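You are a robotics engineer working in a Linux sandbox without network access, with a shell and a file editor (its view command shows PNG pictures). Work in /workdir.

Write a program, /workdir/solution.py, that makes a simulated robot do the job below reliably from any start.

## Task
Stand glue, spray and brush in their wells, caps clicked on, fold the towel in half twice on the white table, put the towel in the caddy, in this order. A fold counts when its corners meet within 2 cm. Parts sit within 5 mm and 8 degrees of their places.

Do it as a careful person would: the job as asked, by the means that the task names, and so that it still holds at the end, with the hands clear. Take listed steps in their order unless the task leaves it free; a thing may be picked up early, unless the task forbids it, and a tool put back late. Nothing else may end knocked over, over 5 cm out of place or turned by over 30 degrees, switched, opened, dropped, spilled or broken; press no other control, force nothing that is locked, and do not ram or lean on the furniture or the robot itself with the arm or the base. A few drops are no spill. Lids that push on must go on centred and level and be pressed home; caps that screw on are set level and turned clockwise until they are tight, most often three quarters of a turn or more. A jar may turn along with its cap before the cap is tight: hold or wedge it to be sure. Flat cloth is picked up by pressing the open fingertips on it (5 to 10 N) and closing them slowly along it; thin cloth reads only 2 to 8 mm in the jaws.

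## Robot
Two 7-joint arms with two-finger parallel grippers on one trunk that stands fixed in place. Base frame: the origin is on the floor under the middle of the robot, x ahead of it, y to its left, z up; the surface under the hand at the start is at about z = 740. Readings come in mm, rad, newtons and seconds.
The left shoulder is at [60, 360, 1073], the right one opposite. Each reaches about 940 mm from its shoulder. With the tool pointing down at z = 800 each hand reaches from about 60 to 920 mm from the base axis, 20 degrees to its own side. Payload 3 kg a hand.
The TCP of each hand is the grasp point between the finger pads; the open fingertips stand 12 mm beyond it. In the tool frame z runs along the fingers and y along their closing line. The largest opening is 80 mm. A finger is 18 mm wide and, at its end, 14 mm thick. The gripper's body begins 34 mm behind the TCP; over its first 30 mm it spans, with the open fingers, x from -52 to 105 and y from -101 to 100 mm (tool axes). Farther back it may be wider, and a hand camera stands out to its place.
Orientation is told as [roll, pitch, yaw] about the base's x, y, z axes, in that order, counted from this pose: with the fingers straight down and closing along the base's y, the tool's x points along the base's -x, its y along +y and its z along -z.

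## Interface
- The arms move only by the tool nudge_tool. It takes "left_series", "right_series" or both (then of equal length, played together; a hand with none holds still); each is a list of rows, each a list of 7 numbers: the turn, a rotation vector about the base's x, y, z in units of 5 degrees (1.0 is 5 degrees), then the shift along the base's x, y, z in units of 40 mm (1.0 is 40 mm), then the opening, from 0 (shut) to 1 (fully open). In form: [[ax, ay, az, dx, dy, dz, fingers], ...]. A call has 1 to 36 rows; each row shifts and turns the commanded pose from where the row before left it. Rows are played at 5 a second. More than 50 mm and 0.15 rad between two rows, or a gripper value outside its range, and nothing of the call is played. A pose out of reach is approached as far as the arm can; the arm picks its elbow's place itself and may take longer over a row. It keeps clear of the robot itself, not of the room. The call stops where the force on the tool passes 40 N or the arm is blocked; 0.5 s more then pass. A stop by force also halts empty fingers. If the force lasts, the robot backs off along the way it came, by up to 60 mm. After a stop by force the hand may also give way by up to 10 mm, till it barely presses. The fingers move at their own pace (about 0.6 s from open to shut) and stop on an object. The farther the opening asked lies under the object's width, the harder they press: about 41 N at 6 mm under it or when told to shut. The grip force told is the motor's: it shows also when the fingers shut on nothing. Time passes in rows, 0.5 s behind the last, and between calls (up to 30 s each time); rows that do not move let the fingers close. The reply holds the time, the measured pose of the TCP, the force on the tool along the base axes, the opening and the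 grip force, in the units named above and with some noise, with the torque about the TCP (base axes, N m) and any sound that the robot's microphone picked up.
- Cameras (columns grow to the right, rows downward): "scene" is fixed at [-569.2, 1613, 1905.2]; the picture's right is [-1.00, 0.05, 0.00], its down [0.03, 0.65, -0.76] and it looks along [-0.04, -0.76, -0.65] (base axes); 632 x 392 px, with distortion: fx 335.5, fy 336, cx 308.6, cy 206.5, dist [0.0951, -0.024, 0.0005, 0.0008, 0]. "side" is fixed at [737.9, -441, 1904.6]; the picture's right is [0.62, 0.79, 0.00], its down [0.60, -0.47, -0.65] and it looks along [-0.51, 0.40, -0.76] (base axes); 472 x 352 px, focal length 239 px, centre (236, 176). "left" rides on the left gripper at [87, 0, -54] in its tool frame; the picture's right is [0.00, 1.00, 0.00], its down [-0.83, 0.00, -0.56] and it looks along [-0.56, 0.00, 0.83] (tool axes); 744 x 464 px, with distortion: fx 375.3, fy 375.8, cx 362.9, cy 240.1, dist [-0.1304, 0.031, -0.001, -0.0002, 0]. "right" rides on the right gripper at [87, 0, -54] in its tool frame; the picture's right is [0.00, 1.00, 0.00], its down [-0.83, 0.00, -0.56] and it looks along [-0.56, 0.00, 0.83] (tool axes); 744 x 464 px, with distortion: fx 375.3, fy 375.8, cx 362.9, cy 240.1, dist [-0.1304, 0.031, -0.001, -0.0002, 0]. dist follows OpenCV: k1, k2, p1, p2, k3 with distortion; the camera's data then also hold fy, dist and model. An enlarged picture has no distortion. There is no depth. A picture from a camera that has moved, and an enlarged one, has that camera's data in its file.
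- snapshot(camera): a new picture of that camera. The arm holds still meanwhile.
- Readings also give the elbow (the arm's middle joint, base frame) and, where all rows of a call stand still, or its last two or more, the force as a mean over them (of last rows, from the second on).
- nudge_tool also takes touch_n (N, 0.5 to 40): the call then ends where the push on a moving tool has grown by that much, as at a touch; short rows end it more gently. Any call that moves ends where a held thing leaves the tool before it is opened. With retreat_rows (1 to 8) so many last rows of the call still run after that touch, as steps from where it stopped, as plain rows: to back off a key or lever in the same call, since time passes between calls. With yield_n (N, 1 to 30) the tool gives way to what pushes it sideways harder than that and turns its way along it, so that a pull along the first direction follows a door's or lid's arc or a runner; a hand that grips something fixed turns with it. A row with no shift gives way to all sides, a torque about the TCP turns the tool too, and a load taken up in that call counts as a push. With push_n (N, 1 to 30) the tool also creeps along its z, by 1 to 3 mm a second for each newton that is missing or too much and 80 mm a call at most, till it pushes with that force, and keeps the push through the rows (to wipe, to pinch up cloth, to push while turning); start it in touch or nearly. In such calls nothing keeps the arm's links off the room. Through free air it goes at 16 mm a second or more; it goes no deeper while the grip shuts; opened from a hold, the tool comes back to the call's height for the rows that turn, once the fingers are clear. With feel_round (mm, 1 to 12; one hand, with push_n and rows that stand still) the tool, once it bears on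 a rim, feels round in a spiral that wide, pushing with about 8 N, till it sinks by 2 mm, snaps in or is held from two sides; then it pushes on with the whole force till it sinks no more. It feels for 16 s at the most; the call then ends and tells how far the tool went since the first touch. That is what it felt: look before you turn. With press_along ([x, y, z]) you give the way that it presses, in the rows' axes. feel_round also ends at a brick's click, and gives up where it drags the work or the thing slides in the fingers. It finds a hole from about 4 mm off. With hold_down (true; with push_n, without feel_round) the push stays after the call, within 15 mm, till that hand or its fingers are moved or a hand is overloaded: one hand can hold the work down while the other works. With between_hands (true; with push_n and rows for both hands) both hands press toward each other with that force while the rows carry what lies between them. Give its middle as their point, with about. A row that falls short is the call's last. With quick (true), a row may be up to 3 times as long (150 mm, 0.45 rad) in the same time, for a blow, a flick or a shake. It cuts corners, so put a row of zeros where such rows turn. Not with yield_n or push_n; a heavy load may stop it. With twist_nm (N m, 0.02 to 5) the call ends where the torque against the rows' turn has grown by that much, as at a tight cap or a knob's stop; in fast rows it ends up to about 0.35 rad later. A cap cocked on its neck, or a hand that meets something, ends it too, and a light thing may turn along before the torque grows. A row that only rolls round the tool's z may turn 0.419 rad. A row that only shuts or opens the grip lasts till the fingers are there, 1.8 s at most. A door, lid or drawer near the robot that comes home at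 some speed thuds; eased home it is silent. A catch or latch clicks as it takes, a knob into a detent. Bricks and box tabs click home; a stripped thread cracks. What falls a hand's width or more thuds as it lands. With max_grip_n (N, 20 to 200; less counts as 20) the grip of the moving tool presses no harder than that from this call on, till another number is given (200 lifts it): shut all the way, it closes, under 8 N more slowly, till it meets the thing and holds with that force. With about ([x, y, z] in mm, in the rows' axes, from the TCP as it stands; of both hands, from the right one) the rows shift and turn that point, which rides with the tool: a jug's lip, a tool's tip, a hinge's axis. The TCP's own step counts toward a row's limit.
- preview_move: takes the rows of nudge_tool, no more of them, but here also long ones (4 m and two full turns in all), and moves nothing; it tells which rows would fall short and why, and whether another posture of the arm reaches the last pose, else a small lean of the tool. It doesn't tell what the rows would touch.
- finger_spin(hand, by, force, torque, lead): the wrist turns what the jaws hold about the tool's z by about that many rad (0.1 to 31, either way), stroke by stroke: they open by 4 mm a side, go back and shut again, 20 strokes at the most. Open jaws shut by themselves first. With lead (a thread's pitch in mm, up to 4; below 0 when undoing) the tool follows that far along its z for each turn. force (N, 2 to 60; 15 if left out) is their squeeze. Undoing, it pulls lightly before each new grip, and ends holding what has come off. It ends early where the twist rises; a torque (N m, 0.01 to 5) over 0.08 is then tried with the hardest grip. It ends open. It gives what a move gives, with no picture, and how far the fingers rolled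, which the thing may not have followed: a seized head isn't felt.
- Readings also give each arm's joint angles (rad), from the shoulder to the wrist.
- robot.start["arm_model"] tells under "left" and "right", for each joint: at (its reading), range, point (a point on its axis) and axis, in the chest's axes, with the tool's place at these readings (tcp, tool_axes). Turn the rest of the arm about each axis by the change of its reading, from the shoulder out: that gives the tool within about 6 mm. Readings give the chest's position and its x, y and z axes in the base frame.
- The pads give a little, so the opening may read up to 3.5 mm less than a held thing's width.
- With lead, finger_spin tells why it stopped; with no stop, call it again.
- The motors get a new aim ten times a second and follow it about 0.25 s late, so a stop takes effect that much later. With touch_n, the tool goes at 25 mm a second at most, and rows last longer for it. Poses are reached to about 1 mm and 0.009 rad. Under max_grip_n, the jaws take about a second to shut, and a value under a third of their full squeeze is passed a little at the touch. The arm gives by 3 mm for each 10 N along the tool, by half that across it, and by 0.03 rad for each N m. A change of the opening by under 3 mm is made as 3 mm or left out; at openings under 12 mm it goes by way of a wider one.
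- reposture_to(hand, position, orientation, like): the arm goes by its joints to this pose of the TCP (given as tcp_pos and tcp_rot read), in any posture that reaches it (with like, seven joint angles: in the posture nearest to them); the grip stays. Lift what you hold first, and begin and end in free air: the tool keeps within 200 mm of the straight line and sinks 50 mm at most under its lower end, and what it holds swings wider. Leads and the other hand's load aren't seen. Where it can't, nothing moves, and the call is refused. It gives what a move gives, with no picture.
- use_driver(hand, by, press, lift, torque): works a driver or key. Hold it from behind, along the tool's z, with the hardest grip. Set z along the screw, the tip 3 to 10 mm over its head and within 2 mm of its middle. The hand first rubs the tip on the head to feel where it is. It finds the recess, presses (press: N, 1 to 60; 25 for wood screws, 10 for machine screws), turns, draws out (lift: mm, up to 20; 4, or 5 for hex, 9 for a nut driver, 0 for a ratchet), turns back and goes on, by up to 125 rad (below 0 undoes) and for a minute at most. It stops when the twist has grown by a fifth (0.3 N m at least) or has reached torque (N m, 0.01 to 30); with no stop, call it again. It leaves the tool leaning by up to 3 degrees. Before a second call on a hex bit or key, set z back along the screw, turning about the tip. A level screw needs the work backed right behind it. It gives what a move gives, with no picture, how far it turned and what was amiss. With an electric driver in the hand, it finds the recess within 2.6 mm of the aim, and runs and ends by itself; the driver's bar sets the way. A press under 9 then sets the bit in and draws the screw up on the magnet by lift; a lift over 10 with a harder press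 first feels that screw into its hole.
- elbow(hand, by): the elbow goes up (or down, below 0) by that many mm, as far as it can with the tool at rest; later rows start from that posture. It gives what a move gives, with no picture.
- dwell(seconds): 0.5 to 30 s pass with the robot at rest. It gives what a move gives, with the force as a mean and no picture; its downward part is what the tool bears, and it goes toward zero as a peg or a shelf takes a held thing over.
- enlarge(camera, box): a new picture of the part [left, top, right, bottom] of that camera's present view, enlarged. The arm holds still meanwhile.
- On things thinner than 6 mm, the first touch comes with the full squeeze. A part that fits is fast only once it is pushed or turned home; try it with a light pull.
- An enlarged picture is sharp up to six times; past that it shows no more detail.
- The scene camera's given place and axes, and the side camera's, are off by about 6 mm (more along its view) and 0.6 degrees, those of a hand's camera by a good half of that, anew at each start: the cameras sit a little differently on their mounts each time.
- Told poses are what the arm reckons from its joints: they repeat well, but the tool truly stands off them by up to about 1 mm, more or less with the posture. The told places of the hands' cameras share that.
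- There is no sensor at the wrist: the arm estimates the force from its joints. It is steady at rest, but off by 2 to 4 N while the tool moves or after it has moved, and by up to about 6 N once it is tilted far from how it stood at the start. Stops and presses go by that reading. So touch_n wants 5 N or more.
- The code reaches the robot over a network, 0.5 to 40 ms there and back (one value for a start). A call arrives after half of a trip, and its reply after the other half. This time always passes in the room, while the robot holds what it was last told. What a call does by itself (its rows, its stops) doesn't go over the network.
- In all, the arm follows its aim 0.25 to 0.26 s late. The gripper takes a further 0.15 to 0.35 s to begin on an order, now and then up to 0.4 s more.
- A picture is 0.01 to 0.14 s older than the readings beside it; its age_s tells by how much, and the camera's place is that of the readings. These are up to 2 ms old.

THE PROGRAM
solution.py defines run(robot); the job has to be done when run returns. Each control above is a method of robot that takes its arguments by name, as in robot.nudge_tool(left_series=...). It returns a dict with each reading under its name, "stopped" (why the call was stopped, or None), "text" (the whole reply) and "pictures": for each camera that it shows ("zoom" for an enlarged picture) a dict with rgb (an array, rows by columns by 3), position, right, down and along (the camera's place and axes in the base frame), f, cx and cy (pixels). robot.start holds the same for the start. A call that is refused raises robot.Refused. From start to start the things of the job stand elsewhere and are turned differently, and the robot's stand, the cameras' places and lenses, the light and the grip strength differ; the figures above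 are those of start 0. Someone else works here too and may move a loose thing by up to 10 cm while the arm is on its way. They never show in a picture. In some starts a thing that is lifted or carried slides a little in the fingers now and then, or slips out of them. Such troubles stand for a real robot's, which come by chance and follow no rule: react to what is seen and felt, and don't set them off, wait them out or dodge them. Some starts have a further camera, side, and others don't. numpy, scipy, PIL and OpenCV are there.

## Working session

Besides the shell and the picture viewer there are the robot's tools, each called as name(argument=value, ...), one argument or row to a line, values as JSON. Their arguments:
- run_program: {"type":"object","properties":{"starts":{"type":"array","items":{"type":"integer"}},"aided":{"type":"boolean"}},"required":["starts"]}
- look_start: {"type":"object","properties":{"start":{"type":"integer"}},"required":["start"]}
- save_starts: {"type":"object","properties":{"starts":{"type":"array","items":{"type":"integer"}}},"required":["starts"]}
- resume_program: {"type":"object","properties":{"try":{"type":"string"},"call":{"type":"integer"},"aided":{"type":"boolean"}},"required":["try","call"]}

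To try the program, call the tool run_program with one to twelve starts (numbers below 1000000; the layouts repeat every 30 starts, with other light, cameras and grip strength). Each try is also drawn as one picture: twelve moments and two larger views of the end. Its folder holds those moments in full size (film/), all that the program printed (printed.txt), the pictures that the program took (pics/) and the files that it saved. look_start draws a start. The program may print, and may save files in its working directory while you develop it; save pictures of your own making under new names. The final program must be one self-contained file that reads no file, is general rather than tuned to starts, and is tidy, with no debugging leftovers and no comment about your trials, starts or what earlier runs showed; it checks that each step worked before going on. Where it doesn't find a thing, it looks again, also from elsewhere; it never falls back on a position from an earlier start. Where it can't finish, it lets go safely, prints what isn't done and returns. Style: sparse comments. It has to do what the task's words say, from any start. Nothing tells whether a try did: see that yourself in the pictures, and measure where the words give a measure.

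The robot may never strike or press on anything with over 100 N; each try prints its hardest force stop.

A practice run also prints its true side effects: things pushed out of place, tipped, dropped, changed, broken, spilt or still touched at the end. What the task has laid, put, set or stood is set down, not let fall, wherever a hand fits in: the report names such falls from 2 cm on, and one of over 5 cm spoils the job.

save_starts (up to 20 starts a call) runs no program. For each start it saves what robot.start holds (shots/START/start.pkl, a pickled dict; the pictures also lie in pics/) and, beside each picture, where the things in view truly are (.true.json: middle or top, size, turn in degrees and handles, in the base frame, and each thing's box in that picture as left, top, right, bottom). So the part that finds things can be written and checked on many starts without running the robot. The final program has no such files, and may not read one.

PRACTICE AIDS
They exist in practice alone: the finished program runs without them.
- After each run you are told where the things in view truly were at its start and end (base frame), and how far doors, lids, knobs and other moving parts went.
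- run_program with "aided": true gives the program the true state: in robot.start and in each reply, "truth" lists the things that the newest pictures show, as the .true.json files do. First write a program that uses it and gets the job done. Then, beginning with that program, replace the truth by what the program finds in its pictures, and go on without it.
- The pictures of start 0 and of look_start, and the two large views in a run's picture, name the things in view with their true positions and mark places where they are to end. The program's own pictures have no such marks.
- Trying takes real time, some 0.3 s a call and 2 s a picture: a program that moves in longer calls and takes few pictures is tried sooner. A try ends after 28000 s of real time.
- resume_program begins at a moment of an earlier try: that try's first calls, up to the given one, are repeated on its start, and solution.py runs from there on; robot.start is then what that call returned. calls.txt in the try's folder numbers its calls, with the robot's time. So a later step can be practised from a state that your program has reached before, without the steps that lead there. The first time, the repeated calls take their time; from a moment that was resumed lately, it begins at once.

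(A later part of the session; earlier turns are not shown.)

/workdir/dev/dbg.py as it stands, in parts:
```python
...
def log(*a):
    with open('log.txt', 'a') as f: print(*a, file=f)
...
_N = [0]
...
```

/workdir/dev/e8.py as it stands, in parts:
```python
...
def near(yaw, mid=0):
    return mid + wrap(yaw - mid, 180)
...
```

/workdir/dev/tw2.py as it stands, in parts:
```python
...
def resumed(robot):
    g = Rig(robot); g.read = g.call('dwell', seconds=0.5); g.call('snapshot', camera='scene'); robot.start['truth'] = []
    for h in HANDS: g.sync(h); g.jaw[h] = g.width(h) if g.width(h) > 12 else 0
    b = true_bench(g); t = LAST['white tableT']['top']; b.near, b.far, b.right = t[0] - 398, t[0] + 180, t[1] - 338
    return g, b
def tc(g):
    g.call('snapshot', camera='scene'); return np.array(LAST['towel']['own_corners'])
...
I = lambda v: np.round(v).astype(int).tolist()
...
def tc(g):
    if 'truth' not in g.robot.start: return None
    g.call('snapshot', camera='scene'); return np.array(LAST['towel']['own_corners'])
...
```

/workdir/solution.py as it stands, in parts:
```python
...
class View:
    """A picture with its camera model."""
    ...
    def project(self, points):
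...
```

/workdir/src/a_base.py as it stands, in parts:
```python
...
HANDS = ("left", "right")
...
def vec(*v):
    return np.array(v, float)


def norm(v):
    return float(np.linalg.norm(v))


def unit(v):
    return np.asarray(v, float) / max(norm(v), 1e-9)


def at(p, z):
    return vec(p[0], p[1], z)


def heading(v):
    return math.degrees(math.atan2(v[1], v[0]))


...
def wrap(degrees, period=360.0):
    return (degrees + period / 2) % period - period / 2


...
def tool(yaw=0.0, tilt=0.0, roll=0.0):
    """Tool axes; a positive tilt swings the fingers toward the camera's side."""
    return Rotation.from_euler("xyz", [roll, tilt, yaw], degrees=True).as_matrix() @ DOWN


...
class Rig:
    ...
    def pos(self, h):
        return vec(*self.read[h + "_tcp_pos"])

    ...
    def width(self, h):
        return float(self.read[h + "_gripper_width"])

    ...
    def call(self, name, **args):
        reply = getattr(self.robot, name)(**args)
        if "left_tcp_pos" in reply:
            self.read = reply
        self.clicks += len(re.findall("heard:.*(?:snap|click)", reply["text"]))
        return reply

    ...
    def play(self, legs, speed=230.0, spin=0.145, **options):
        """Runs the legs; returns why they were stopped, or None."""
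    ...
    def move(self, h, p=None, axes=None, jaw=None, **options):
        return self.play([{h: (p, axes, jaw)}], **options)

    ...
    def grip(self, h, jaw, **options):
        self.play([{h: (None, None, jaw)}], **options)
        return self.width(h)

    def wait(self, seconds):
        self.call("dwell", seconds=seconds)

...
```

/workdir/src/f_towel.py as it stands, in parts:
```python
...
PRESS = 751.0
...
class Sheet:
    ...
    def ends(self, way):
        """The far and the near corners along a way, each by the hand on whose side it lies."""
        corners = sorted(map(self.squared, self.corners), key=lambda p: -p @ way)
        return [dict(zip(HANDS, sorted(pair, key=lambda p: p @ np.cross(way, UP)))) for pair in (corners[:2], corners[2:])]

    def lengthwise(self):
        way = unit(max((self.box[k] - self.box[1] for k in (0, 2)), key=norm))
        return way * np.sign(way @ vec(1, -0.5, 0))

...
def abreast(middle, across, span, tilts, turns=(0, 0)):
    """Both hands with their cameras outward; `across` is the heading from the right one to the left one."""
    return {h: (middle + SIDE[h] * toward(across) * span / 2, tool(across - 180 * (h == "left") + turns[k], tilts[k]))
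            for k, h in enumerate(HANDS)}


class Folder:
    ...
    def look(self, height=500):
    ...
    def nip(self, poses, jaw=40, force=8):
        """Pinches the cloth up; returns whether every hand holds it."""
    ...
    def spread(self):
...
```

```bash
cd /workdir; for s in 1 10 12 19 5 7 9; do echo "== $s"; grep -E "^(FOLD1|SEEN|NIP|TILTS|SHEET|NOTE)" runs/042_start$s/log.txt | awk '/^SHEET/{last=$0} /^TILTS/{print last; p=1} p{print} /FOLD1 up/{exit}' | cut -c1-200; done
```

```text
== 1
SHEET 3 area 0.97 [315. 316.] [ 537. -253.] [10.  4. 10.  7.]
TILTS (-10, 0)
NIP {'l': 4.5, 'r': 4.5} [(2.5, 28.5), (1.9, 29.1)]
FOLD1 nipped far-tcp [[0, 7, -14], [0, -16, 4]] near [[403, -95, 742], [399, -410, 741]] gap [[279, -15, 2], [274, 2, 17]] w [2.5, 1.9]
FOLD1 hover far-tcp [[0, 6, -14], [-1, -16, 5]] near [[404, -95, 742], [398, -410, 741]] gap [[32, -17, 58], [36, 4, 79]] w [2.5, 1.9]
SEEN {'left': (array([402.1, -98.6,   0. ]), array([20.,  2.,  0.])), 'right': (array([ 397.4, -409.6,    0. ]), array([14., -4.,  0.]))}
FOLD1 end far-tcp [[0, 7, -15], [-1, -16, 4]] near [[401, -95, 742], [395, -409, 741]] gap [[28, -9, 10], [28, 4, 30]] w [2.5, 1.9]
FOLD1 open far-tcp [[3, -8, -11], [6, -11, 16]] near [[399, -98, 742], [394, -409, 741]] gap [[33, -21, 14], [36, 9, 42]] w [16.5, 16.0]
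FOLD1 swept far-tcp [[23, -16, -2], [-7, -13, 5]] near [[399, -99, 741], [394, -409, 741]] gap [[27, -19, 24], [-3, -1, 31]] w [16.5, 16.0]
FOLD1 up far-tcp [[36, -11, -87], [59, -21, -83]] near [[398, -99, 741], [395, -409, 741]] gap [[41, -14, 3], [62, -9, 7]] w [16.5, 16.0]
== 10
SHEET 8 area 0.97 [314. 316.] [ 538. -185.] [22.  4. 18.  7.]
TILTS (0, 0)
NIP {'l': 3.2, 'r': 3.8} [(3.1, 16.5), (2.4, 36.8)]
FOLD1 nipped far-tcp [[11, 14, -13], [0, 2, -11]] near [[418, -63, 741], [404, -344, 741]] gap [[259, 32, 0], [278, 24, 2]] w [3.1, 2.4]
FOLD1 hover far-tcp [[9, 14, -22], [0, 2, -10]] near [[410, -61, 741], [408, -341, 741]] gap [[32, 31, 51], [31, 19, 64]] w [3.1, 2.4]
SEEN {'left': (array([388.2, -46.3,   0. ]), array([  6., -17.,   0.])), 'right': (array([ 407.5, -339.3,    0. ]), array([22.,  2.,  0.]))}
FOLD1 end far-tcp [[9, 15, -20], [0, 3, -10]] near [[401, -62, 741], [408, -342, 741]] gap [[23, 31, 3], [26, 20, 15]] w [3.1, 2.4]
FOLD1 open far-tcp [[12, 13, -20], [6, 7, -11]] near [[401, -62, 741], [408, -342, 741]] gap [[26, 29, 3], [31, 24, 14]] w [16.1, 16.3]
FOLD1 swept far-tcp [[13, 16, -20], [10, 30, 0]] near [[389, -58, 741], [410, -340, 741]] gap [[12, 34, 4], [8, 36, 25]] w [16.1, 16.3]
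FOLD1 up far-tcp [[17, 17, -79], [41, 20, -83]] near [[389, -58, 741], [406, -338, 741]] gap [[17, 35, 8], [43, 24, 6]] w [16.1, 16.3]
== 12
SHEET 4 area 0.98 [315. 317.] [ 529. -245.] [ 5.  6.  6. 12.]
TILTS (0, 0)
NIP {'l': 3.6, 'r': 5.1} [(2.2, 41.0), (2.6, 41.2)]
FOLD1 nipped far-tcp [[0, 11, -11], [1, -19, -11]] near [[380, -97, 741], [401, -409, 746]] gap [[285, 9, 2], [276, 15, -3]] w [2.2, 2.6]
FOLD1 hover far-tcp [[0, 11, -12], [1, -19, -11]] near [[380, -97, 741], [399, -409, 746]] gap [[39, -7, 62], [37, -2, 59]] w [2.2, 2.6]
SEEN {'left': (array([380.7, -97.6,   0. ]), array([17.,  3.,  0.])), 'right': (array([ 398.3, -409.7,    0. ]), array([13.,  3.,  0.]))}
FOLD1 end far-tcp [[0, 11, -11], [1, -19, -11]] near [[376, -99, 741], [397, -406, 745]] gap [[32, 1, 13], [27, 1, 11]] w [2.2, 2.6]
FOLD1 open far-tcp [[6, 12, -11], [9, -18, -14]] near [[376, -99, 741], [397, -405, 746]] gap [[39, 2, 13], [35, 1, 7]] w [16.3, 16.3]
FOLD1 swept far-tcp [[5, 9, -15], [14, -6, -21]] near [[373, -101, 741], [397, -406, 742]] gap [[14, 8, 9], [15, 4, 4]] w [16.3, 16.3]
FOLD1 up far-tcp [[-26, 6, -83], [-22, -11, -74]] near [[374, -99, 741], [397, -406, 741]] gap [[-18, 3, 5], [-22, -1, 15]] w [16.3, 16.3]
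== 19
SHEET 5 area 0.99 [316. 317.] [ 539. -166.] [20.  8.  9.  2.]
TILTS (0, 0)
NIP {'l': 3.7, 'r': 4.2} [(2.7, 41.0), (1.8, 40.9)]
FOLD1 nipped far-tcp [[0, 8, -13], [0, -16, 2]] near [[400, -3, 747], [416, -291, 748]] gap [[284, -18, -3], [265, -32, 8]] w [2.7, 1.8]
FOLD1 hover far-tcp [[0, 9, -12], [0, -15, 2]] near [[390, -4, 746], [417, -290, 748]] gap [[47, -14, 57], [21, -31, 69]] w [2.3, 1.8]
SEEN {'left': (array([391.4,  -4.7,   0. ]), array([10.,  6.,  0.])), 'right': (array([ 400.1, -301.6,    0. ]), array([15., 20.,  0.]))}
FOLD1 end far-tcp [[0, 9, -12], [0, -16, 2]] near [[361, 0, 746], [413, -271, 743]] gap [[58, 2, 8], [13, -32, 25]] w [2.3, 1.8]
FOLD1 open far-tcp [[6, -4, -14], [-4, -1, 15]] near [[362, 0, 747], [412, -272, 746]] gap [[64, -11, 6], [10, -17, 35]] w [16.4, 15.8]
FOLD1 swept far-tcp [[7, -9, -12], [-6, 0, 1]] near [[362, 2, 747], [412, -273, 744]] gap [[39, -11, 8], [-18, -24, 24]] w [16.4, 15.8]
FOLD1 up far-tcp [[2, -10, -72], [-11, -4, -86]] near [[362, 3, 745], [413, -272, 744]] gap [[33, -12, 13], [-23, -28, 0]] w [16.4, 15.8]
== 5
SHEET 4 area 0.97 [310. 318.] [ 543. -132.] [3. 1. 6. 6.]
TILTS (0, 0)
NIP {'l': 4.0, 'r': 4.6} [(2.1, 35.4), (1.9, 35.1)]
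FOLD1 nipped far-tcp [[1, 17, 3], [-1, -18, 3]] near [[408, 38, 741], [397, -278, 749]] gap [[278, -19, 16], [277, -12, 8]] w [2.1, 1.9]
FOLD1 hover far-tcp [[1, 17, 3], [0, -18, 2]] near [[405, 38, 741], [397, -278, 747]] gap [[43, -11, 78], [41, -8, 70]] w [2.1, 1.9]
SEEN {'left': (array([404.1,  36.2,   0. ]), array([9., 7., 0.])), 'right': (array([ 396.6, -271.2,    0. ]), array([10., 11.,  0.]))}
FOLD1 end far-tcp [[1, 16, 2], [0, -18, 3]] near [[403, 44, 741], [392, -266, 741]] gap [[29, -3, 28], [32, -5, 28]] w [2.1, 1.9]
FOLD1 open far-tcp [[5, -6, 16], [11, -5, 17]] near [[403, 44, 741], [392, -267, 741]] gap [[33, -25, 42], [43, 9, 42]] w [16.0, 16.0]
FOLD1 swept far-tcp [[-17, -19, -23], [31, 9, 16]] near [[403, 44, 741], [391, -267, 741]] gap [[-14, -29, 3], [38, 16, 42]] w [16.0, 16.0]
FOLD1 up far-tcp [[-18, -22, -86], [48, -6, -75]] near [[402, 44, 741], [391, -267, 741]] gap [[-14, -31, 3], [55, 0, 14]] w [16.0, 16.0]
== 7
SHEET 4 area 0.97 [312. 317.] [ 536. -201.] [6. 9. 7. 5.]
TILTS (0, 0)
NIP {'l': 7.1, 'r': 4.4} [(1.8, 36.4), (1.8, 36.1)]
FOLD1 nipped far-tcp [[0, 22, 12], [0, -11, 3]] near [[400, -35, 741], [391, -350, 746]] gap [[272, -8, 26], [283, 0, 14]] w [1.8, 1.8]
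FOLD1 hover far-tcp [[0, 21, 12], [0, -11, 4]] near [[394, -37, 741], [393, -350, 746]] gap [[40, -2, 86], [40, 2, 74]] w [1.8, 1.8]
SEEN {'left': (array([391.3, -38.7,   0. ]), array([10.,  4.,  0.])), 'right': (array([ 393.5, -349.3,    0. ]), array([13.,  4.,  0.]))}
FOLD1 end far-tcp [[-1, 21, 12], [0, -11, 4]] near [[392, -37, 741], [390, -346, 747]] gap [[26, 10, 37], [30, 7, 24]] w [1.8, 1.8]
FOLD1 open far-tcp [[-14, 23, 9], [-4, -9, 8]] near [[392, -37, 741], [390, -346, 746]] gap [[13, 12, 33], [26, 9, 29]] w [15.9, 15.9]
FOLD1 swept far-tcp [[-7, 14, -4], [-4, 2, 2]] near [[391, -37, 741], [386, -344, 741]] gap [[-5, 10, 20], [4, 9, 28]] w [15.9, 15.9]
FOLD1 up far-tcp [[-6, 15, -89], [-29, 3, -88]] near [[391, -37, 741], [385, -345, 745]] gap [[-5, 12, 0], [-20, 12, -2]] w [15.9, 15.9]
== 9
SHEET 3 area 0.98 [315. 319.] [ 529. -127.] [6. 5. 2. 9.]
TILTS (0, 0)
NIP {'l': 2.8, 'r': 3.4} [(2.3, 36.0), (3.0, 35.9)]
FOLD1 nipped far-tcp [[0, 20, -14], [1, -14, 5]] near [[387, 28, 753], [395, -282, 748]] gap [[279, 10, -12], [290, 10, 16]] w [2.3, 3.0]
FOLD1 hover far-tcp [[0, 20, -13], [1, -13, 5]] near [[386, 27, 752], [395, -282, 748]] gap [[33, -1, 50], [40, 1, 73]] w [2.3, 1.8]
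SEEN {'left': (array([383. ,  28.5,   0. ]), array([18.,  8.,  0.])), 'right': (array([ 395.5, -283.7,    0. ]), array([13.,  5.,  0.]))}
FOLD1 end far-tcp [[0, 21, -14], [0, -14, 5]] near [[382, 27, 752], [397, -284, 745]] gap [[28, 11, 0], [23, 12, 26]] w [2.3, 1.8]
FOLD1 open far-tcp [[9, 20, -17], [-10, 0, 18]] near [[382, 27, 752], [398, -284, 747]] gap [[37, 10, -2], [11, 25, 37]] w [16.3, 15.9]
FOLD1 swept far-tcp [[19, 13, -16], [-10, 2, 11]] near [[382, 27, 751], [397, -282, 748]] gap [[21, 10, -1], [-13, 16, 30]] w [16.3, 15.9]
FOLD1 up far-tcp [[35, 13, -82], [2, 7, -49]] near [[381, 27, 750], [397, -283, 747]] gap [[37, 10, -2], [-1, 22, 34]] w [16.3, 15.9]
```

```bash
cd /workdir; cat src/b_view.py src/d_bench.py; cat dev/mont.py dev/mk.sh dev/lg.sh; ls runs/042_start1
```

```text
# ---------------------------------------------------------------- pictures

class View:
    """A picture with its camera model."""

    def __init__(self, picture):
        self.rgb = np.ascontiguousarray(picture["rgb"][..., :3], dtype=np.uint8)
        self.eye = vec(*picture["position"])
        self.axes = Rotation.from_matrix(np.array([picture[k] for k in ("right", "down", "along")]).T).as_matrix()
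        self.lens = np.array([[picture["f"], 0, picture["cx"]], [0, picture.get("fy", picture["f"]), picture["cy"]], [0, 0, 1]])
        self.dist = vec(*picture.get("dist", [0] * 5))
        self.open = np.ones(self.rgb.shape[:2], bool)
        self.image = balanced(self.rgb)
        self.tones = tones(self.image)

    def project(self, points):
        q = (np.asarray(points, float) - self.eye) @ self.axes
        depth = np.maximum(q[..., 2], 1e-3)
        x, y = np.clip(q[..., 0] / depth, -2, 2), np.clip(q[..., 1] / depth, -2, 2)
        k1, k2, p1, p2, k3 = self.dist
        r = x * x + y * y
        gain = 1 + r * (k1 + r * (k2 + r * k3))
        u = x * gain + 2 * p1 * x * y + p2 * (r + 2 * x * x)
        v = y * gain + p1 * (r + 2 * y * y) + 2 * p2 * x * y
        return np.stack([self.lens[0, 0] * u + self.lens[0, 2], self.lens[1, 1] * v + self.lens[1, 2]], -1)

    def rays(self, pixels):
        pixels = np.asarray(pixels, float).reshape(-1, 1, 2)
        flat = cv2.undistortPointsIter(pixels, self.lens, self.dist, None, None, (cv2.TERM_CRITERIA_COUNT, 20, 0))
        return np.c_[flat.reshape(-1, 2), np.ones(len(flat))] @ self.axes.T

    def on_level(self, pixels, z):
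        rays = self.rays(pixels)
        return self.eye + rays * ((z - self.eye[2]) / rays[:, 2:])

    def sample(self, image, points, outside=0):
        uv = self.project(points).astype(np.float32)
        return cv2.remap(image, uv[..., 0], uv[..., 1], cv2.INTER_LINEAR, borderValue=outside)

    def edges(self, pixels, normals, reach, hidden=None, rising=False):
        """The sharpest edge near each pixel along its normal, and whether there is one."""
        steps = np.arange(-reach - 2, reach + 2.01, 0.25)
        grid = (pixels[:, None] + normals[:, None] * steps[:, None]).astype(np.float32)
        profile = cv2.remap(np.sqrt(self.image), grid[..., 0], grid[..., 1], cv2.INTER_CUBIC)
        slope = 4 * ndimage.gaussian_filter1d(profile, 3, axis=1, order=1)[:, 8:-8]
        sharp = slope.sum(2) / 3 ** 0.5 if rising else np.linalg.norm(slope, axis=2)
        best = sharp.argmax(1)
        clear = (self.open if hidden is None else self.open & ~hidden).astype(np.uint8)
        seen = cv2.remap(clear, grid[..., 0], grid[..., 1], cv2.INTER_NEAREST).all(1)
        found = seen & (best > 0) & (best < sharp.shape[1] - 1) & (sharp.max(1) > 0.025)
        return pixels + normals * steps[8:-8][best][:, None], found, seen


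class Camera:
    """A hand camera, whose true seat on the gripper is found from the outline of the open pads."""

    PADS = np.array([(6.7, s * (40 + d), 11.4, 0, -1) for s in (-1, 1) for d in (2, 3.5, 5, 6.5, 8)]
                    + [(x, s * 40, z, -s, 0) for s in (-1, 1)
                       for x, z in ((-4.4, 11.4), (-5.6, 10.9), (-6.5, 10.2), (-7.1, 9.2), (-7.6, 8.1))])
    SPREAD = vec(2.2, 2.2, 4.2, 0.0035, 0.0035, 0.0035)

    def __init__(self, view, p, axes):
        self.told, self.errors = ((view.eye - p) @ axes, axes.T @ view.axes), []

    def seat(self, view, error, p=np.zeros(3), axes=np.eye(3)):
        eye, own = self.told
        view.eye, view.axes = p + axes @ (eye + own @ error[:3]), axes @ own @ spun(error[3:])
        return view

    def calibrate(self, view):
        light, normals = np.log(view.image.max(2) + 0.05), self.PADS[:, 3:]

        def pads(q):
            return self.seat(view, q * self.SPREAD).project(self.PADS[:, :3])

        def contrast(q):
            inner, outer = (ndimage.map_coordinates(light, (pads(q) + d * normals).T[::-1], order=1) for d in (-5, 5))
            return np.minimum(outer - inner, 0.5).sum() - 0.5 * np.sum(inner > -0.7) - 0.05 * q @ q

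        q = max((0.8 * vec(*q, 0, 0, 0) for q in itertools.product(range(-5, 6), repeat=3)), key=contrast)
        for reach in (8, 4):
            edges, found, _ = view.edges(pads(q), normals, reach, rising=True)

            def misfit(z):
                return np.sum((pads(z) - edges) * normals, 1)[found]

            q = least_squares(lambda z: np.r_[2 * np.arcsinh(misfit(z)), z], q).x
        if np.sum(abs(misfit(q)) < 0.8) >= 18:
            self.errors.append(q * self.SPREAD)

    def placed(self, view, p, axes, opening):
        """The view from where the camera truly is, with the fingers masked."""
        if opening > FULL - 1 and len(self.errors) < 3:
            self.calibrate(view)
        self.seat(view, np.median(self.errors or [np.zeros(6)], axis=0), p, axes)
        half = max(opening / 2 - 2.5, 0)
        (left, v), (right, _) = view.project(p + np.array([[11, -half, 13], [11, half, 13]]) @ axes.T).astype(int)
        view.open[max(v - 4, 0):, :left + 1] = view.open[max(v - 4, 0):, right:] = False
        return view


class Chart:
    """A level grid on the table: rows run along x, columns along y."""

    def __init__(self, low, high, cell):
        self.low, self.cell = vec(*low[:2]), cell
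        self.x, self.y = np.meshgrid(np.arange(low[0], high[0], cell), np.arange(low[1], high[1], cell), indexing="ij")

    def points(self, z):
        return np.dstack([self.x, self.y, np.full(self.x.shape, z)])

    def place(self, contour):
        return self.low + self.cell * np.asarray(contour, float).reshape(-1, 2)[:, ::-1]

    def index(self, places):
        return np.round((np.asarray(places)[..., :2] - self.low) / self.cell).astype(int)


def balanced(rgb):
    """The picture with its bright, dull parts (the table) made neutral grey of level 1."""
    image = rgb.astype(np.float32)
    top, low = image.max(2), image.min(2)
    dull = (top - low < 0.3 * top) & (top < 250)
    if dull.sum() < 500:
        return image / 160
    bright = dull & (top >= np.percentile(top[dull], 55))
    return image / np.median(image[bright], axis=0)


def tones(image):
    """Masks of the colours that matter."""
    r, g, b = np.moveaxis(cv2.GaussianBlur(image, (0, 0), 0.7), -1, 0) + 0.01
    top, low = np.maximum.reduce([r, g, b]), np.minimum.reduce([r, g, b])
    return {
        "blue": (b > 1.45 * r) & (b > 1.2 * g) & (g > 1.1 * r),
        "purple": (r > 1.06 * g) & (b > 1.35 * g) & (b > 1.1 * r),
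        "green": (g > 1.5 * r) & (g > 0.95 * b),
        "red": (r > 1.9 * g) & (r > 1.6 * b) & (g < 1.2 * b),
        "yellow": (g > 1.3 * b) & (g > 0.55 * r) & (g < 1.1 * r),
        "orange": (b < 0.62 * r) & (g < 0.74 * r) & (g - b > 0.05 * r),
        "white": (low > 0.72 * top) & (top > 0.3),
    }


def blobs(mask, least):
    count, labels, stats, _ = cv2.connectedComponentsWithStats(mask.astype(np.uint8), connectivity=4)
    order = sorted(range(1, count), key=lambda k: -stats[k, cv2.CC_STAT_AREA])
    return [labels == k for k in order if stats[k, cv2.CC_STAT_AREA] >= least]


def outline(mask):
    contours, _ = cv2.findContours(mask.astype(np.uint8), cv2.RETR_EXTERNAL, cv2.CHAIN_APPROX_NONE)
    return max(contours, key=len).reshape(-1, 2)


# ---------------------------------------------------------------- the table and what is on it

ORDER = ("glue", "spray", "brush", "glue cap", "spray cap")


@functools.cache
def hand_points(opening):
    """Points on the skin of the fingers, gripper, camera and wrist, in the tool's axes."""
    near = opening / 2
    boxes = [(-32, 32, -101, 101, -105, -34), (-53, -30, -19, 19, -82, -43), (30, 105, -22, 22, -80, -40),
             (-50, 50, -50, 50, -260, -105)]
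    for s in (-1, 1):
        boxes += [(-9, 9, s * near, s * (near + 14), -10, TIP), (-11, 11, s * near, s * (near + 27), -34, -10)]
    points = []
    for box in boxes:
        lines = [np.linspace(a, b, 2 + int(abs(b - a) / 14)) for a, b in zip(box[::2], box[1::2])]
        grid = np.stack(np.meshgrid(*lines, indexing="ij"), -1)
        skin = np.ones(grid.shape[:3], bool)
        skin[1:-1, 1:-1, 1:-1] = False
        points.append(grid[skin])
    return np.vstack(points)


def table_limits(view):
    """The table's near edge and where other things begin on its far and right sides, or None."""
    light = cv2.GaussianBlur(np.log(view.image.mean(2) + 0.05), (0, 0), 1.2)
    smooth = cv2.erode(((np.hypot(*np.gradient(light)) < 0.025) & view.tones["white"] & view.open).astype(np.uint8), None)
    chart = Chart(view.eye[:2] - (350, 600), view.eye[:2] + (550, 300), 4.0)
    level = chart.points(TABLE)
    found = blobs(cv2.morphologyEx(view.sample(smooth, level), cv2.MORPH_OPEN, np.ones((3, 3))), 10000)
    if not found:
        return None
    bare = found[0]
    ahead = np.where(bare, chart.x, np.nan)[:, (abs(chart.y[0] - view.eye[1]) < 80) & bare.any(0)]
    near, far = np.median(np.nanmin(ahead, 0)) - 5, np.median(np.nanmax(ahead, 0)) + 5
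    towel = ndimage.binary_dilation(view.sample(view.tones["orange"].astype(np.uint8), level), iterations=8)
    unseen = ndimage.binary_dilation(view.sample(view.open.astype(np.uint8), level) == 0, iterations=4)
    taken = ndimage.binary_opening(~bare & ~towel & ~unseen, iterations=3) & (abs(chart.x - near - 220) < 180)
    right = chart.y[taken & (chart.y < view.eye[1] - 120)].max(initial=chart.y.min())
    return (near, far, right) if far - near > 450 else None


class Bench:
    """What is known of the table, the caddy and its things."""

    def __init__(self, rig):
        self.rig, self.caddy = rig, None
        self.near = self.far = self.right = None
        self.done, self.loose = set(), {}

    def standing(self):
        return {name: stowed(name, self.caddy, name + " cap" in self.done) for name in WELLS if name in self.done}

    def things(self, but=None):
        return [thing for name, thing in (self.standing() | self.loose).items() if name != but]

    def headroom(self, points, things, margin=3.0):
        """How far the points stay above whatever is under them."""
        under = np.maximum.reduce([self.caddy.level(points, margin), 825 * (points[:, 1] < self.right + margin),
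                                   np.minimum(TABLE + 1.4 * (points[:, 0] + margin - self.far), 1015)])
        low = points[:, 2] < 900
        if things and low.any():
            discs = np.vstack([thing.discs() for thing in things])
            over = np.linalg.norm(points[low, None, :2] - discs[:, :2], axis=2) < discs[:, 3] + margin + 5
            under[low] = np.maximum(under[low], (over * discs[:, 2]).max(1))
        return float((points[:, 2] - under).min())

    def room(self, pose, opening, things, margin=3.0):
        return self.headroom(pose[0] + hand_points(opening) @ pose[1].T, things, margin)

    def overlook(self, h, p, height, yaw):
        """A picture from straight above a place."""
        axes = tool(yaw, 25)
        self.rig.travel(h, at(p, TABLE + height) - axes @ LENS, axes, FULL, height=880)
        return self.rig.look(h)

    def measure_table(self):
        for x, y in ((490, -230), (450, -300), (560, -150)):
            limits = table_limits(self.overlook("right", (x, y), 580, 0))
            if limits:
                self.near, self.far, self.right = limits
                return
        raise Failed("the table was not found")
import sys, glob
from PIL import Image, ImageDraw
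def mont(files, out, cols=2, w=None, crop=None):
    ims=[Image.open(f).convert('RGB') for f in files]
    if crop: ims=[i.crop(crop) for i in ims]
    w=w or max(i.width for i in ims)
    ims=[i.resize((w,round(i.height*w/i.width)),Image.LANCZOS) for i in ims]
    h=max(i.height for i in ims); rows=(len(ims)+cols-1)//cols
    W=Image.new('RGB',(w*cols,h*rows))
    for k,(i,f) in enumerate(zip(ims,files)):
        ImageDraw.Draw(i).text((3,2),f.split('/')[-1][:-4],fill=(255,255,0))
        W.paste(i,(w*(k%cols),h*(k//cols)))
    W.save(out)
if __name__=='__main__':
    mont(sys.argv[4:], '/workdir/view/'+sys.argv[1]+'.png', int(sys.argv[2]), int(sys.argv[3]) or None)
#!/bin/bash
cd /workdir; cat src/*.py dev/dbg.py $(for n in "$@"; do echo dev/$n.py; done) > solution.py; python3 dev/lint.py solution.py
#!/bin/bash
# lg.sh start [run]: compact log
cd /workdir; d=$(ls -d runs/${2}*_start$1 | tail -1); grep -v "snapshot\|every row is in reach" $d/log.txt | sed 's/nudge_tool //; s/ w[0-9.]* t/ t/; s/; the commanded pose.*//; s/the force on the tool changed by as much as was asked/TOUCH/; s/stopped in row//' | cut -c1-${W:-220}
calls.txt
film
film.png
log.txt
nip_0_6.png
nip_2_0.png
nip_3_1.png
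nip_4_2.png
nip_5_3.png
nip_6_4.png
nip_7_5.png
pics
printed.txt
solution.py
top_01.jpg
top_02.jpg
top_03.jpg
top_04.jpg
top_05.jpg
top_06.jpg
top_07.jpg
top_08.jpg
top_09.jpg
top_10.jpg
```

```bash
cd /workdir; grep -n -i "mid" dev/e*.py dev/tw.py | cut -c1-200 | head -30; cat dev/e29.py; ls runs | awk -F_ '{print $1}' | uniq | tr '\n' ' '; python3 dev/mont.py m 4 380 runs/042_start1/top_03.jpg runs/042_start10/top_08.jpg runs/042_start12/top_04.jpg runs/042_start19/top_05.jpg runs/042_start5/top_04.jpg runs/042_start7/top_04.jpg runs/042_start9/top_03.jpg runs/042_start5/top_05.jpg
```

```text
dev/e11.py:6:    mid = c + Rz @ vec(0, 30, 0)
dev/e11.py:14:    shot(at(mid, 1100), tool(0, 34))
dev/e11.py:15:    shot(at(mid, 1000), tool(0, 34))
dev/e11.py:16:    shot(at(mid + Rz @ vec(0, 105, 0), 950), tool(0, 34))
dev/e11.py:17:    shot(at(mid + vec(-170, 0, 0), 1000), tool(0, 0))
dev/e11.py:18:    shot(at(mid + vec(0, 170, 0), 1000), tool(-90, 0))
dev/e11.py:19:    shot(at(mid + vec(0, 260, 0), 900), tool(-90, -25), [[200, 120, 540, 330]])
dev/e11.py:20:    shot(at(mid + vec(0, -170, 0), 1000), tool(90, 0))
dev/e14.py:15:    pic(g, 'left', 'mid')
dev/e18.py:12:    pic(g, h, 'mid'); zoom(g, 'side', g.pos(h) - (0, 0, 50), 35, 'z')
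dev/e19.py:18:    pic(g, 'left', 'mid'); pic(g, 'right', 'mid')
dev/e23.py:11:    mid = (nl + fr) / 2; span = norm(nl - fr) - 44; T = dict(left=0, right=0)
dev/e23.py:12:    g.play([f.pair(mid, u, span - 40, 900, T), f.pair(mid, u, span - 60, 1000, T)])
dev/e23.py:14:    log(g.play([f.pair(mid, u, span + 40, 1000, T)], touch_n=6), span, norm(g.pos('left') - g.pos('right')))
dev/e23.py:15:    g.wait(0.5); zoom(g, 'scene', at(mid, 900), 45, 'z')
dev/e23.py:18:    g.play([f.pair(mid + k * d, u, span, z, T) for k, z in ((-200, 1000), (-200, 1000), (-140, 950), (0, 800), (40, 765))], speed=200)
dev/e6.py:27:def near(yaw, mid=0):
dev/e6.py:28:    return mid + wrap(yaw - mid, 180)
dev/e6.py:43:    mid = c.mean(0)
dev/e6.py:44:    tip = c[np.argmax(np.linalg.norm(c - mid, axis=1))]
dev/e6.py:45:    d = unit(mid - tip)
dev/e8.py:9:        s.c = ch.place(ol); s.area = m.sum() / 9e4; s.mid = ch.place(np.argwhere(m).mean(0)[::-1])[0]
dev/e8.py:31:        i = s.ch.index(s.mid)
dev/e8.py:51:def near(yaw, mid=0):
dev/e8.py:52:    return mid + wrap(yaw - mid, 180)
dev/e8.py:56:def pair(mid, u, d, z, tilt):
dev/e8.py:57:    return {'left': (at(mid + u[:2] * d / 2, z), tool(heading(u) - 180, tilt)), 'right': (at(mid - u[:2] * d / 2, z), tool(heading(u), tilt))}
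dev/e8.py:60:    d = norm(a - b); u = unit(a - b); mid = (a + b) / 2
dev/e8.py:64:        legs.append(pair(mid + f * (goal - mid), toward(heading(u) + f * wrap(90 - heading(u))), d, 785 + f * (length - 20), tilt))
dev/e8.py:114:            tip = s.c[np.argmax(np.linalg.norm(s.c - s.mid, axis=1))] if not laid else s.c[np.argmin(s.c[:, 0])]
def run(robot):
    g, b = resumed(robot); f = Folder(b); f.place = tc(g).mean(0); X['pics'] = ('hover', 'end', 'up')
    f.fold(f.look(), vec(1, 0, 0), 1); f.turn_strip(f.look(400))
    s = f.look(400); X['pics'] = ('nipped', 'hover', 'end', 'up'); f.fold(s, s.lengthwise(), 2); f.look(330)
003 004 005 006 007 008 009 010 011 012 013 014 015 016 017 018 019 020 021 022 023 024 025 026 027 028 029 030 031 032 033 034 035 036 037 038 039 040 041 042 
```

View /workdir/view/m.png

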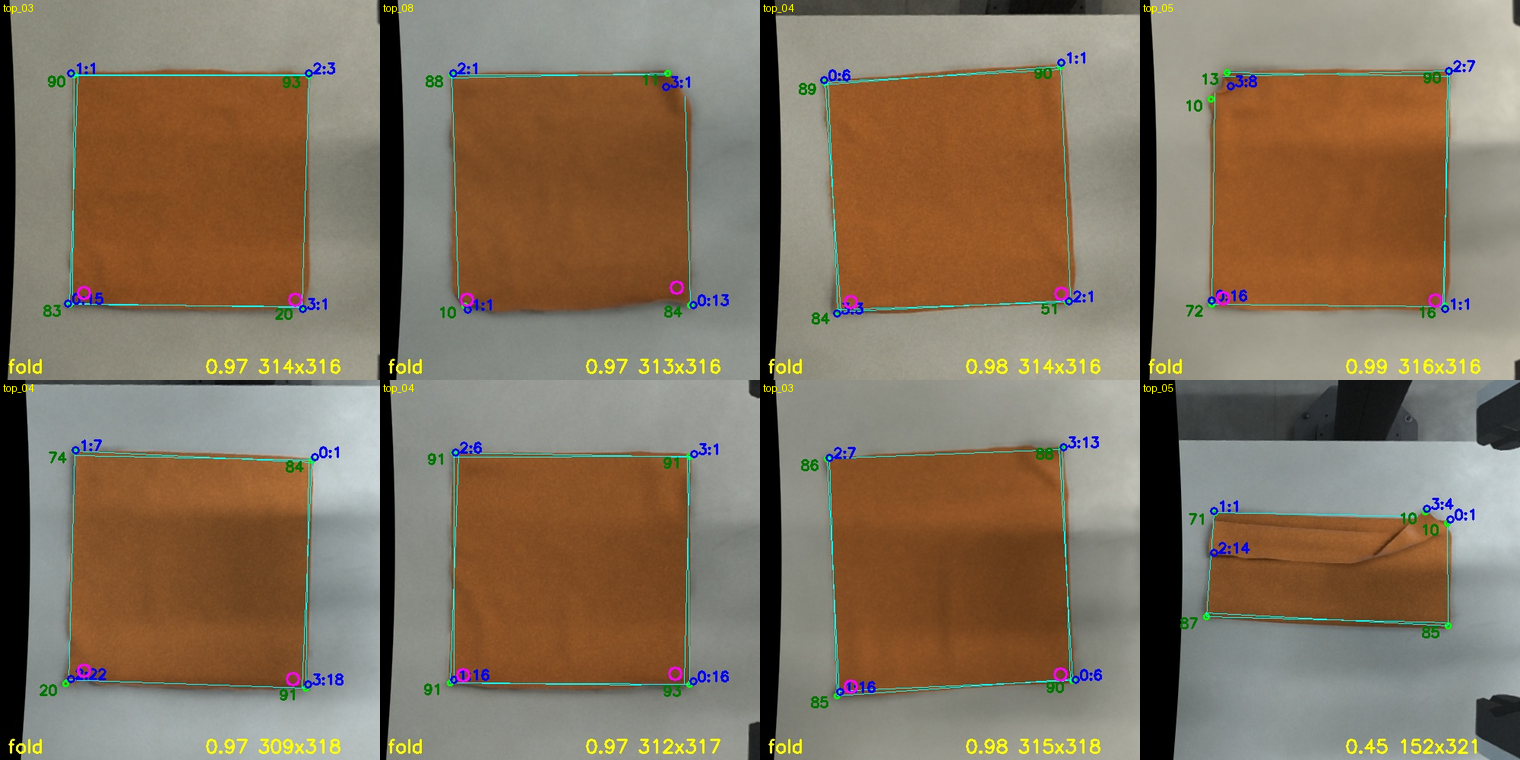

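```bash
cd /workdir; cat > dev/e31.py <<'EOF'
def cl(g, note):
    c = tc(g); log('C', note, [I(q) for q in c], 'L', I(g.pos('left')), 'R', I(g.pos('right')), [g.width(h) for h in HANDS]); return c
def pics(g, note):
    for h in HANDS:
        v = g.look(h); cv2.imwrite('pic_%03d_%s_%s.png' % (_N[0], note, h), v.rgb[..., ::-1])
def run(robot):
    g, b = resumed(robot); f = Folder(b); f.place = tc(g).mean(0)
    s = f.look(); far, near = s.ends(vec(1, 0, 0))
    mids = {h: (far[h] + near[h]) / 2 for h in HANDS}
    across = unit(mids['left'] - mids['right']); mid = (mids['left'] + mids['right']) / 2; span = norm(mids['left'] - mids['right']) - 2 * 16
    cl(g, 'flat'); log('MID', mid, span)
    P = lambda x, z, dy=0, a=90: abreast(vec(x, mid[1] + dy, z), a, span, (0, 0))
    f.nip(P(mid[0], PRESS, 0, heading(across)), 44)
    cl(g, 'nipped'); pics(g, 'nipped')
    g.play([P(mid[0], 830)], speed=100); cl(g, 'half')
    g.play([P(mid[0], 930)], speed=100); g.wait(1); cl(g, 'hang'); pics(g, 'hang')
    for cam in ('scene',):
        v = View(g.call('snapshot', camera=cam)['pictures'][cam]); u = v.project(at(mid, 850))
        z = g.call('enlarge', camera=cam, box=[int(u[0] - 50), int(u[1] - 40), int(u[0] + 50), int(u[1] + 40)])['pictures']['zoom']['rgb']; cv2.imwrite('pic_zoom.png', z[..., ::-1])
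    x = 400
    g.play([P(x, 930)], speed=100); g.wait(1)
    g.play([P(x + 40, 895), P(x + 100, 860), P(x + 180, 800), P(x + 210, 770), P(x + 230, 760)], speed=150)
    cl(g, 'laid')
    g.play([{h: (None, None, 30) for h in HANDS}]); cl(g, 'open')
    g.play([P(x + 240, 830)], speed=80); cl(g, 'up')
    f.place = vec(x + 150, mid[1], 0); f.look(400)
EOF
bash dev/mk.sh tw2 e31
```

```text
(no output)
```

resume_program(
  try="033_start9",
  call=183,
  aided=true,
)

```text
start 9: the program ran to its end; ended at 390 s after 42 calls; force stops 0; side effects: none; picture: runs/043_start9/film.png
truly, at the start (base frame, mm): glue stick middle [428.0, 334.0, 786.0], turned 85.0 degrees; bed spray middle [416.0, 213.0, 792.0], turned 85.0 degrees; nozzle brush middle [539.0, 261.0, 752.0], turned 175.0 degrees; glue cap middle [476.0, 207.0, 757.0], turned 85.0 degrees; spray cap middle [488.0, 329.0, 760.0], turned 85.0 degrees; towel middle [431.0, -160.0, 764.0], its own corners [[383.0, -165.0, 742.0], [428.0, -270.0, 750.0], [426.0, -155.0, 794.0], [471.0, -30.0, 741.0]], 25% lying open; white table top [646.0, -183.0, 740.0], turned -90.0 degrees; caddy top [477.0, 267.0, 744.0], turned 85.0 degrees; caddy middle [447.0, 270.0, 756.0], turned 85.0 degrees; fan carrier middle [636.0, 639.0, 764.0], turned 0.0 degrees; winder leaflet middle [935.0, -293.0, 873.0], turned -90.0 degrees; box leaflet middle [935.0, 157.0, 873.0], turned -90.0 degrees
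truly, at the end (base frame, mm): glue stick middle [428.0, 334.0, 786.0], turned 85.0 degrees; bed spray middle [416.0, 213.0, 792.0], turned 85.0 degrees; nozzle brush middle [539.0, 261.0, 752.0], turned 175.0 degrees; glue cap middle [476.0, 207.0, 757.0], turned 85.0 degrees; spray cap middle [488.0, 329.0, 760.0], turned 85.0 degrees; towel middle [564.0, -121.0, 743.0], its own corners [[491.0, -276.0, 743.0], [495.0, -279.0, 741.0], [494.0, 36.0, 741.0], [492.0, 33.0, 741.0]], 50% lying open; white table top [646.0, -183.0, 740.0], turned -90.0 degrees; caddy top [477.0, 267.0, 744.0], turned 85.0 degrees; caddy middle [447.0, 270.0, 756.0], turned 85.0 degrees
```

```bash
cd /workdir; grep -E "^(C |MID|NIP|SHEET)" runs/043_start9/log.txt; python3 dev/mont.py m 3 500 runs/043_start9/pic_* runs/043_start9/top_02.jpg
```

```text
SHEET 1 area 0.99 [314. 316.] [ 547. -124.] [8. 5. 5. 7.]
C flat [[392, -279, 741], [702, -275, 748], [694, 36, 753], [388, 28, 741]] L [430, 282, 1000] R [544, -67, 1154] [80.0, 80.0]
MID [ 547.0381546  -123.39562273    0.        ] 277.56944395383744
NIP {'l': 4.9, 'r': 5.4} [(2.3, 35.5), (2.3, 36.2)]
C nipped [[412, -281, 741], [686, -277, 748], [677, 38, 752], [408, 30, 741]] L [544, 15, 754] R [551, -262, 754] [2.3, 2.3]
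C half [[453, -277, 741], [649, -277, 748], [644, 33, 753], [449, 30, 741]] L [547, 16, 829] R [547, -263, 830] [2.3, 2.3]
C hang [[553, -276, 776], [561, -279, 782], [564, 33, 781], [553, 31, 779]] L [547, 15, 928] R [548, -263, 930] [2.3, 2.3]
C laid [[491, -276, 743], [495, -279, 741], [494, 36, 741], [493, 34, 741]] L [629, 15, 760] R [630, -263, 760] [2.3, 2.3]
C open [[491, -276, 743], [495, -279, 741], [494, 36, 741], [492, 33, 741]] L [630, 16, 759] R [630, -263, 759] [30.4, 30.4]
C up [[491, -276, 743], [495, -279, 741], [494, 36, 741], [492, 33, 741]] L [640, 16, 829] R [640, -262, 829] [30.4, 30.4]
SHEET 2 area 0.50 [160. 321.] [ 567. -124.] [12.  9.  3.  2.]
```

View /workdir/view/m.png

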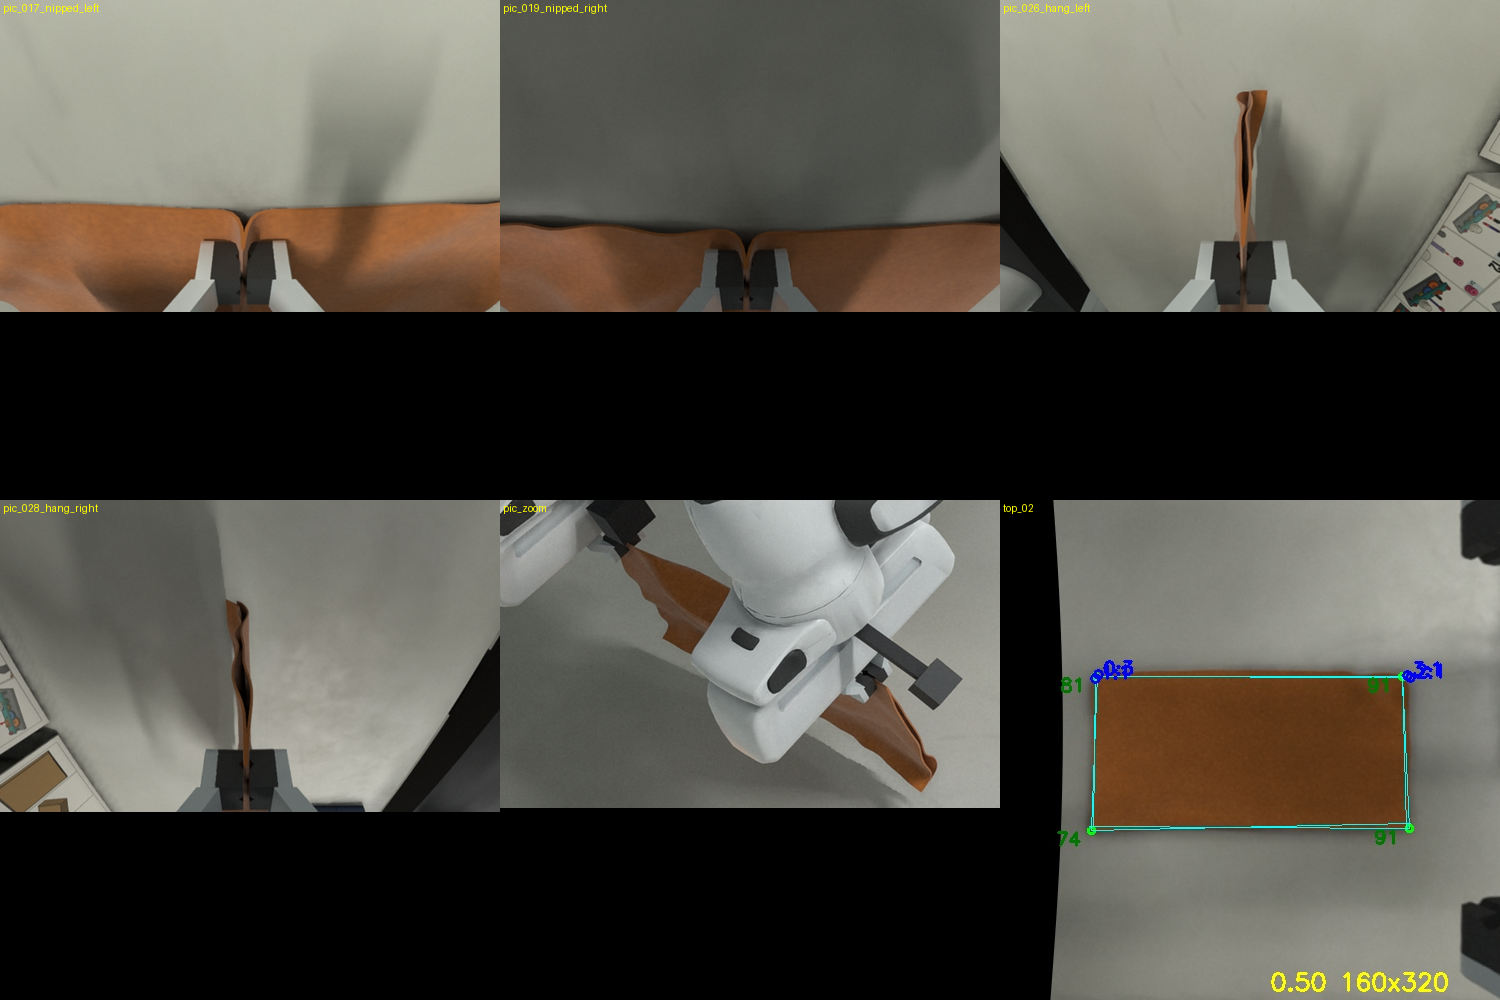

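```bash
cd /workdir; tail -3 runs/043_start9/calls.txt | cut -c1-150; cat > dev/hf.py <<'EOF'
def cl(g, note):
    c = tc(g)
    if c is None: return
    log('C', note, [I(q) for q in c], spread(c), 'L', I(g.pos('left')), 'R', I(g.pos('right')), [g.width(h) for h in HANDS]); return c
def pics(g, note, hands=HANDS):
    for h in hands:
        v = g.look(h); cv2.imwrite('pic_%03d_%s_%s.png' % (_N[0], note, h), v.rgb[..., ::-1])
def zoomat(g, p, note, cam='scene', r=45):
    v = View(g.call('snapshot', camera=cam)['pictures'][cam]); u = v.project(p)
    z = g.call('enlarge', camera=cam, box=[int(u[0] - r), int(u[1] - .62 * r), int(u[0] + r), int(u[1] + .62 * r)])['pictures']['zoom']['rgb']; cv2.imwrite('pic_%03d_%s_zoom.png' % (_N[0], note), z[..., ::-1])
EOF
cat > dev/e32.py <<'EOF'
def run(robot):
    g, b = resumed(robot); f = Folder(b); f.place = tc(g).mean(0) + (80, 0, 0)
    s = f.look(400); mid = s.box.mean(0); yaw = heading(s.lengthwise())
    cl(g, 'strip'); log('MID', mid, yaw)
    h = 'right'
    f.nip({h: (at(mid, PRESS + 1), tool(wrap(yaw + 90, 180)))}, 48)
    cl(g, 'nipped'); pics(g, 'nipped', [h])
    g.move(h, at(mid, 830), speed=100); cl(g, 'half'); pics(g, 'half', [h])
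    g.move(h, at(mid, 940), speed=100); g.wait(1); cl(g, 'hang'); pics(g, 'hang', [h]); zoomat(g, at(mid, 860), 'hang')
    x = 420; y = mid[1]
    g.move(h, vec(x, y, 935), tool(90), speed=100, spin=0.1); g.wait(1); zoomat(g, vec(x, y, 860), 'hang')
    g.play([{h: (vec(x + a, y, z),)} for a, z in ((40, 895), (100, 860), (180, 800), (210, 770), (230, 762))], speed=150)
    cl(g, 'laid')
    g.grip(h, 30); g.move(h, vec(x + 240, y, 830), speed=80); cl(g, 'up')
    f.place = vec(x + 150, y, 0); f.look(400)
EOF
bash dev/mk.sh tw2 hf e32
```

```text
223 389.2 s nudge_tool
224 390.2 s dwell
225 390.2 s snapshot
```

resume_program(
  try="043_start9",
  call=225,
  aided=true,
)

```text
start 9: the program ran to its end; ended at 428 s after 39 calls; force stops 0; side effects: none; picture: runs/044_start9/film.png
truly, at the start (base frame, mm): glue stick middle [428.0, 334.0, 786.0], turned 85.0 degrees; bed spray middle [416.0, 213.0, 792.0], turned 85.0 degrees; nozzle brush middle [539.0, 261.0, 752.0], turned 175.0 degrees; glue cap middle [476.0, 207.0, 757.0], turned 85.0 degrees; spray cap middle [488.0, 329.0, 760.0], turned 85.0 degrees; towel middle [431.0, -160.0, 764.0], its own corners [[383.0, -165.0, 742.0], [428.0, -270.0, 750.0], [426.0, -155.0, 794.0], [471.0, -30.0, 741.0]], 25% lying open; white table top [646.0, -183.0, 740.0], turned -90.0 degrees; caddy top [477.0, 267.0, 744.0], turned 85.0 degrees; caddy middle [447.0, 270.0, 756.0], turned 85.0 degrees; fan carrier middle [636.0, 639.0, 764.0], turned 0.0 degrees; winder leaflet middle [935.0, -293.0, 873.0], turned -90.0 degrees; box leaflet middle [935.0, 157.0, 873.0], turned -90.0 degrees
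truly, at the end (base frame, mm): glue stick middle [428.0, 334.0, 786.0], turned 85.0 degrees; bed spray middle [416.0, 213.0, 792.0], turned 85.0 degrees; nozzle brush middle [539.0, 261.0, 752.0], turned 175.0 degrees; glue cap middle [476.0, 207.0, 757.0], turned 85.0 degrees; spray cap middle [488.0, 329.0, 760.0], turned 85.0 degrees; towel middle [590.0, -130.0, 749.0], its own corners [[539.0, -152.0, 746.0], [518.0, -194.0, 741.0], [527.0, -211.0, 741.0], [520.0, -210.0, 741.0]], 25% lying open; white table top [646.0, -183.0, 740.0], turned -90.0 degrees; caddy top [477.0, 267.0, 744.0], turned 85.0 degrees; caddy middle [447.0, 270.0, 756.0], turned 85.0 degrees
```

```bash
cd /workdir; grep -E "^(C |MID|NIP|SHEET)" runs/044_start9/log.txt; python3 dev/mont.py m 3 500 runs/044_start9/pic_* runs/044_start9/top_02.jpg
```

```text
SHEET 1 area 0.50 [159. 321.] [ 567. -123.] [11.  9.  2.  2.]
C strip [[491, -276, 743], [495, -279, 741], [494, 36, 741], [492, 33, 741]] spread 315 / 315 L [430, 280, 1000] R [572, -66, 1054] [79.8, 80.0]
MID [ 566.64466858 -124.11273289    0.        ] -89.8017307167904
NIP {'r': 4.2} [(3.2, 10.7)]
C nipped [[466, -234, 741], [479, -254, 741], [487, 9, 741], [485, 7, 741]] spread 263 / 263 L [430, 280, 1000] R [566, -124, 755] [79.8, 3.2]
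C half [[464, -184, 741], [475, -206, 741], [484, -33, 741], [482, -36, 741]] spread 173 / 173 L [430, 280, 1000] R [566, -125, 830] [79.8, 3.2]
C hang [[526, -166, 795], [506, -128, 783], [496, -134, 792], [497, -122, 793]] spread 53 / 53 L [430, 280, 1000] R [567, -124, 940] [79.8, 3.2]
C laid [[539, -152, 747], [520, -193, 741], [529, -210, 741], [522, -210, 741]] spread 60 / 61 L [430, 280, 1000] R [649, -124, 762] [79.8, 3.0]
C up [[539, -152, 746], [518, -194, 741], [527, -211, 741], [520, -210, 741]] spread 61 / 61 L [430, 280, 1000] R [660, -125, 830] [79.8, 29.9]
SHEET 2 area 0.25 [162. 164.] [ 590. -131.] [11. 12.  3.  6.]
```

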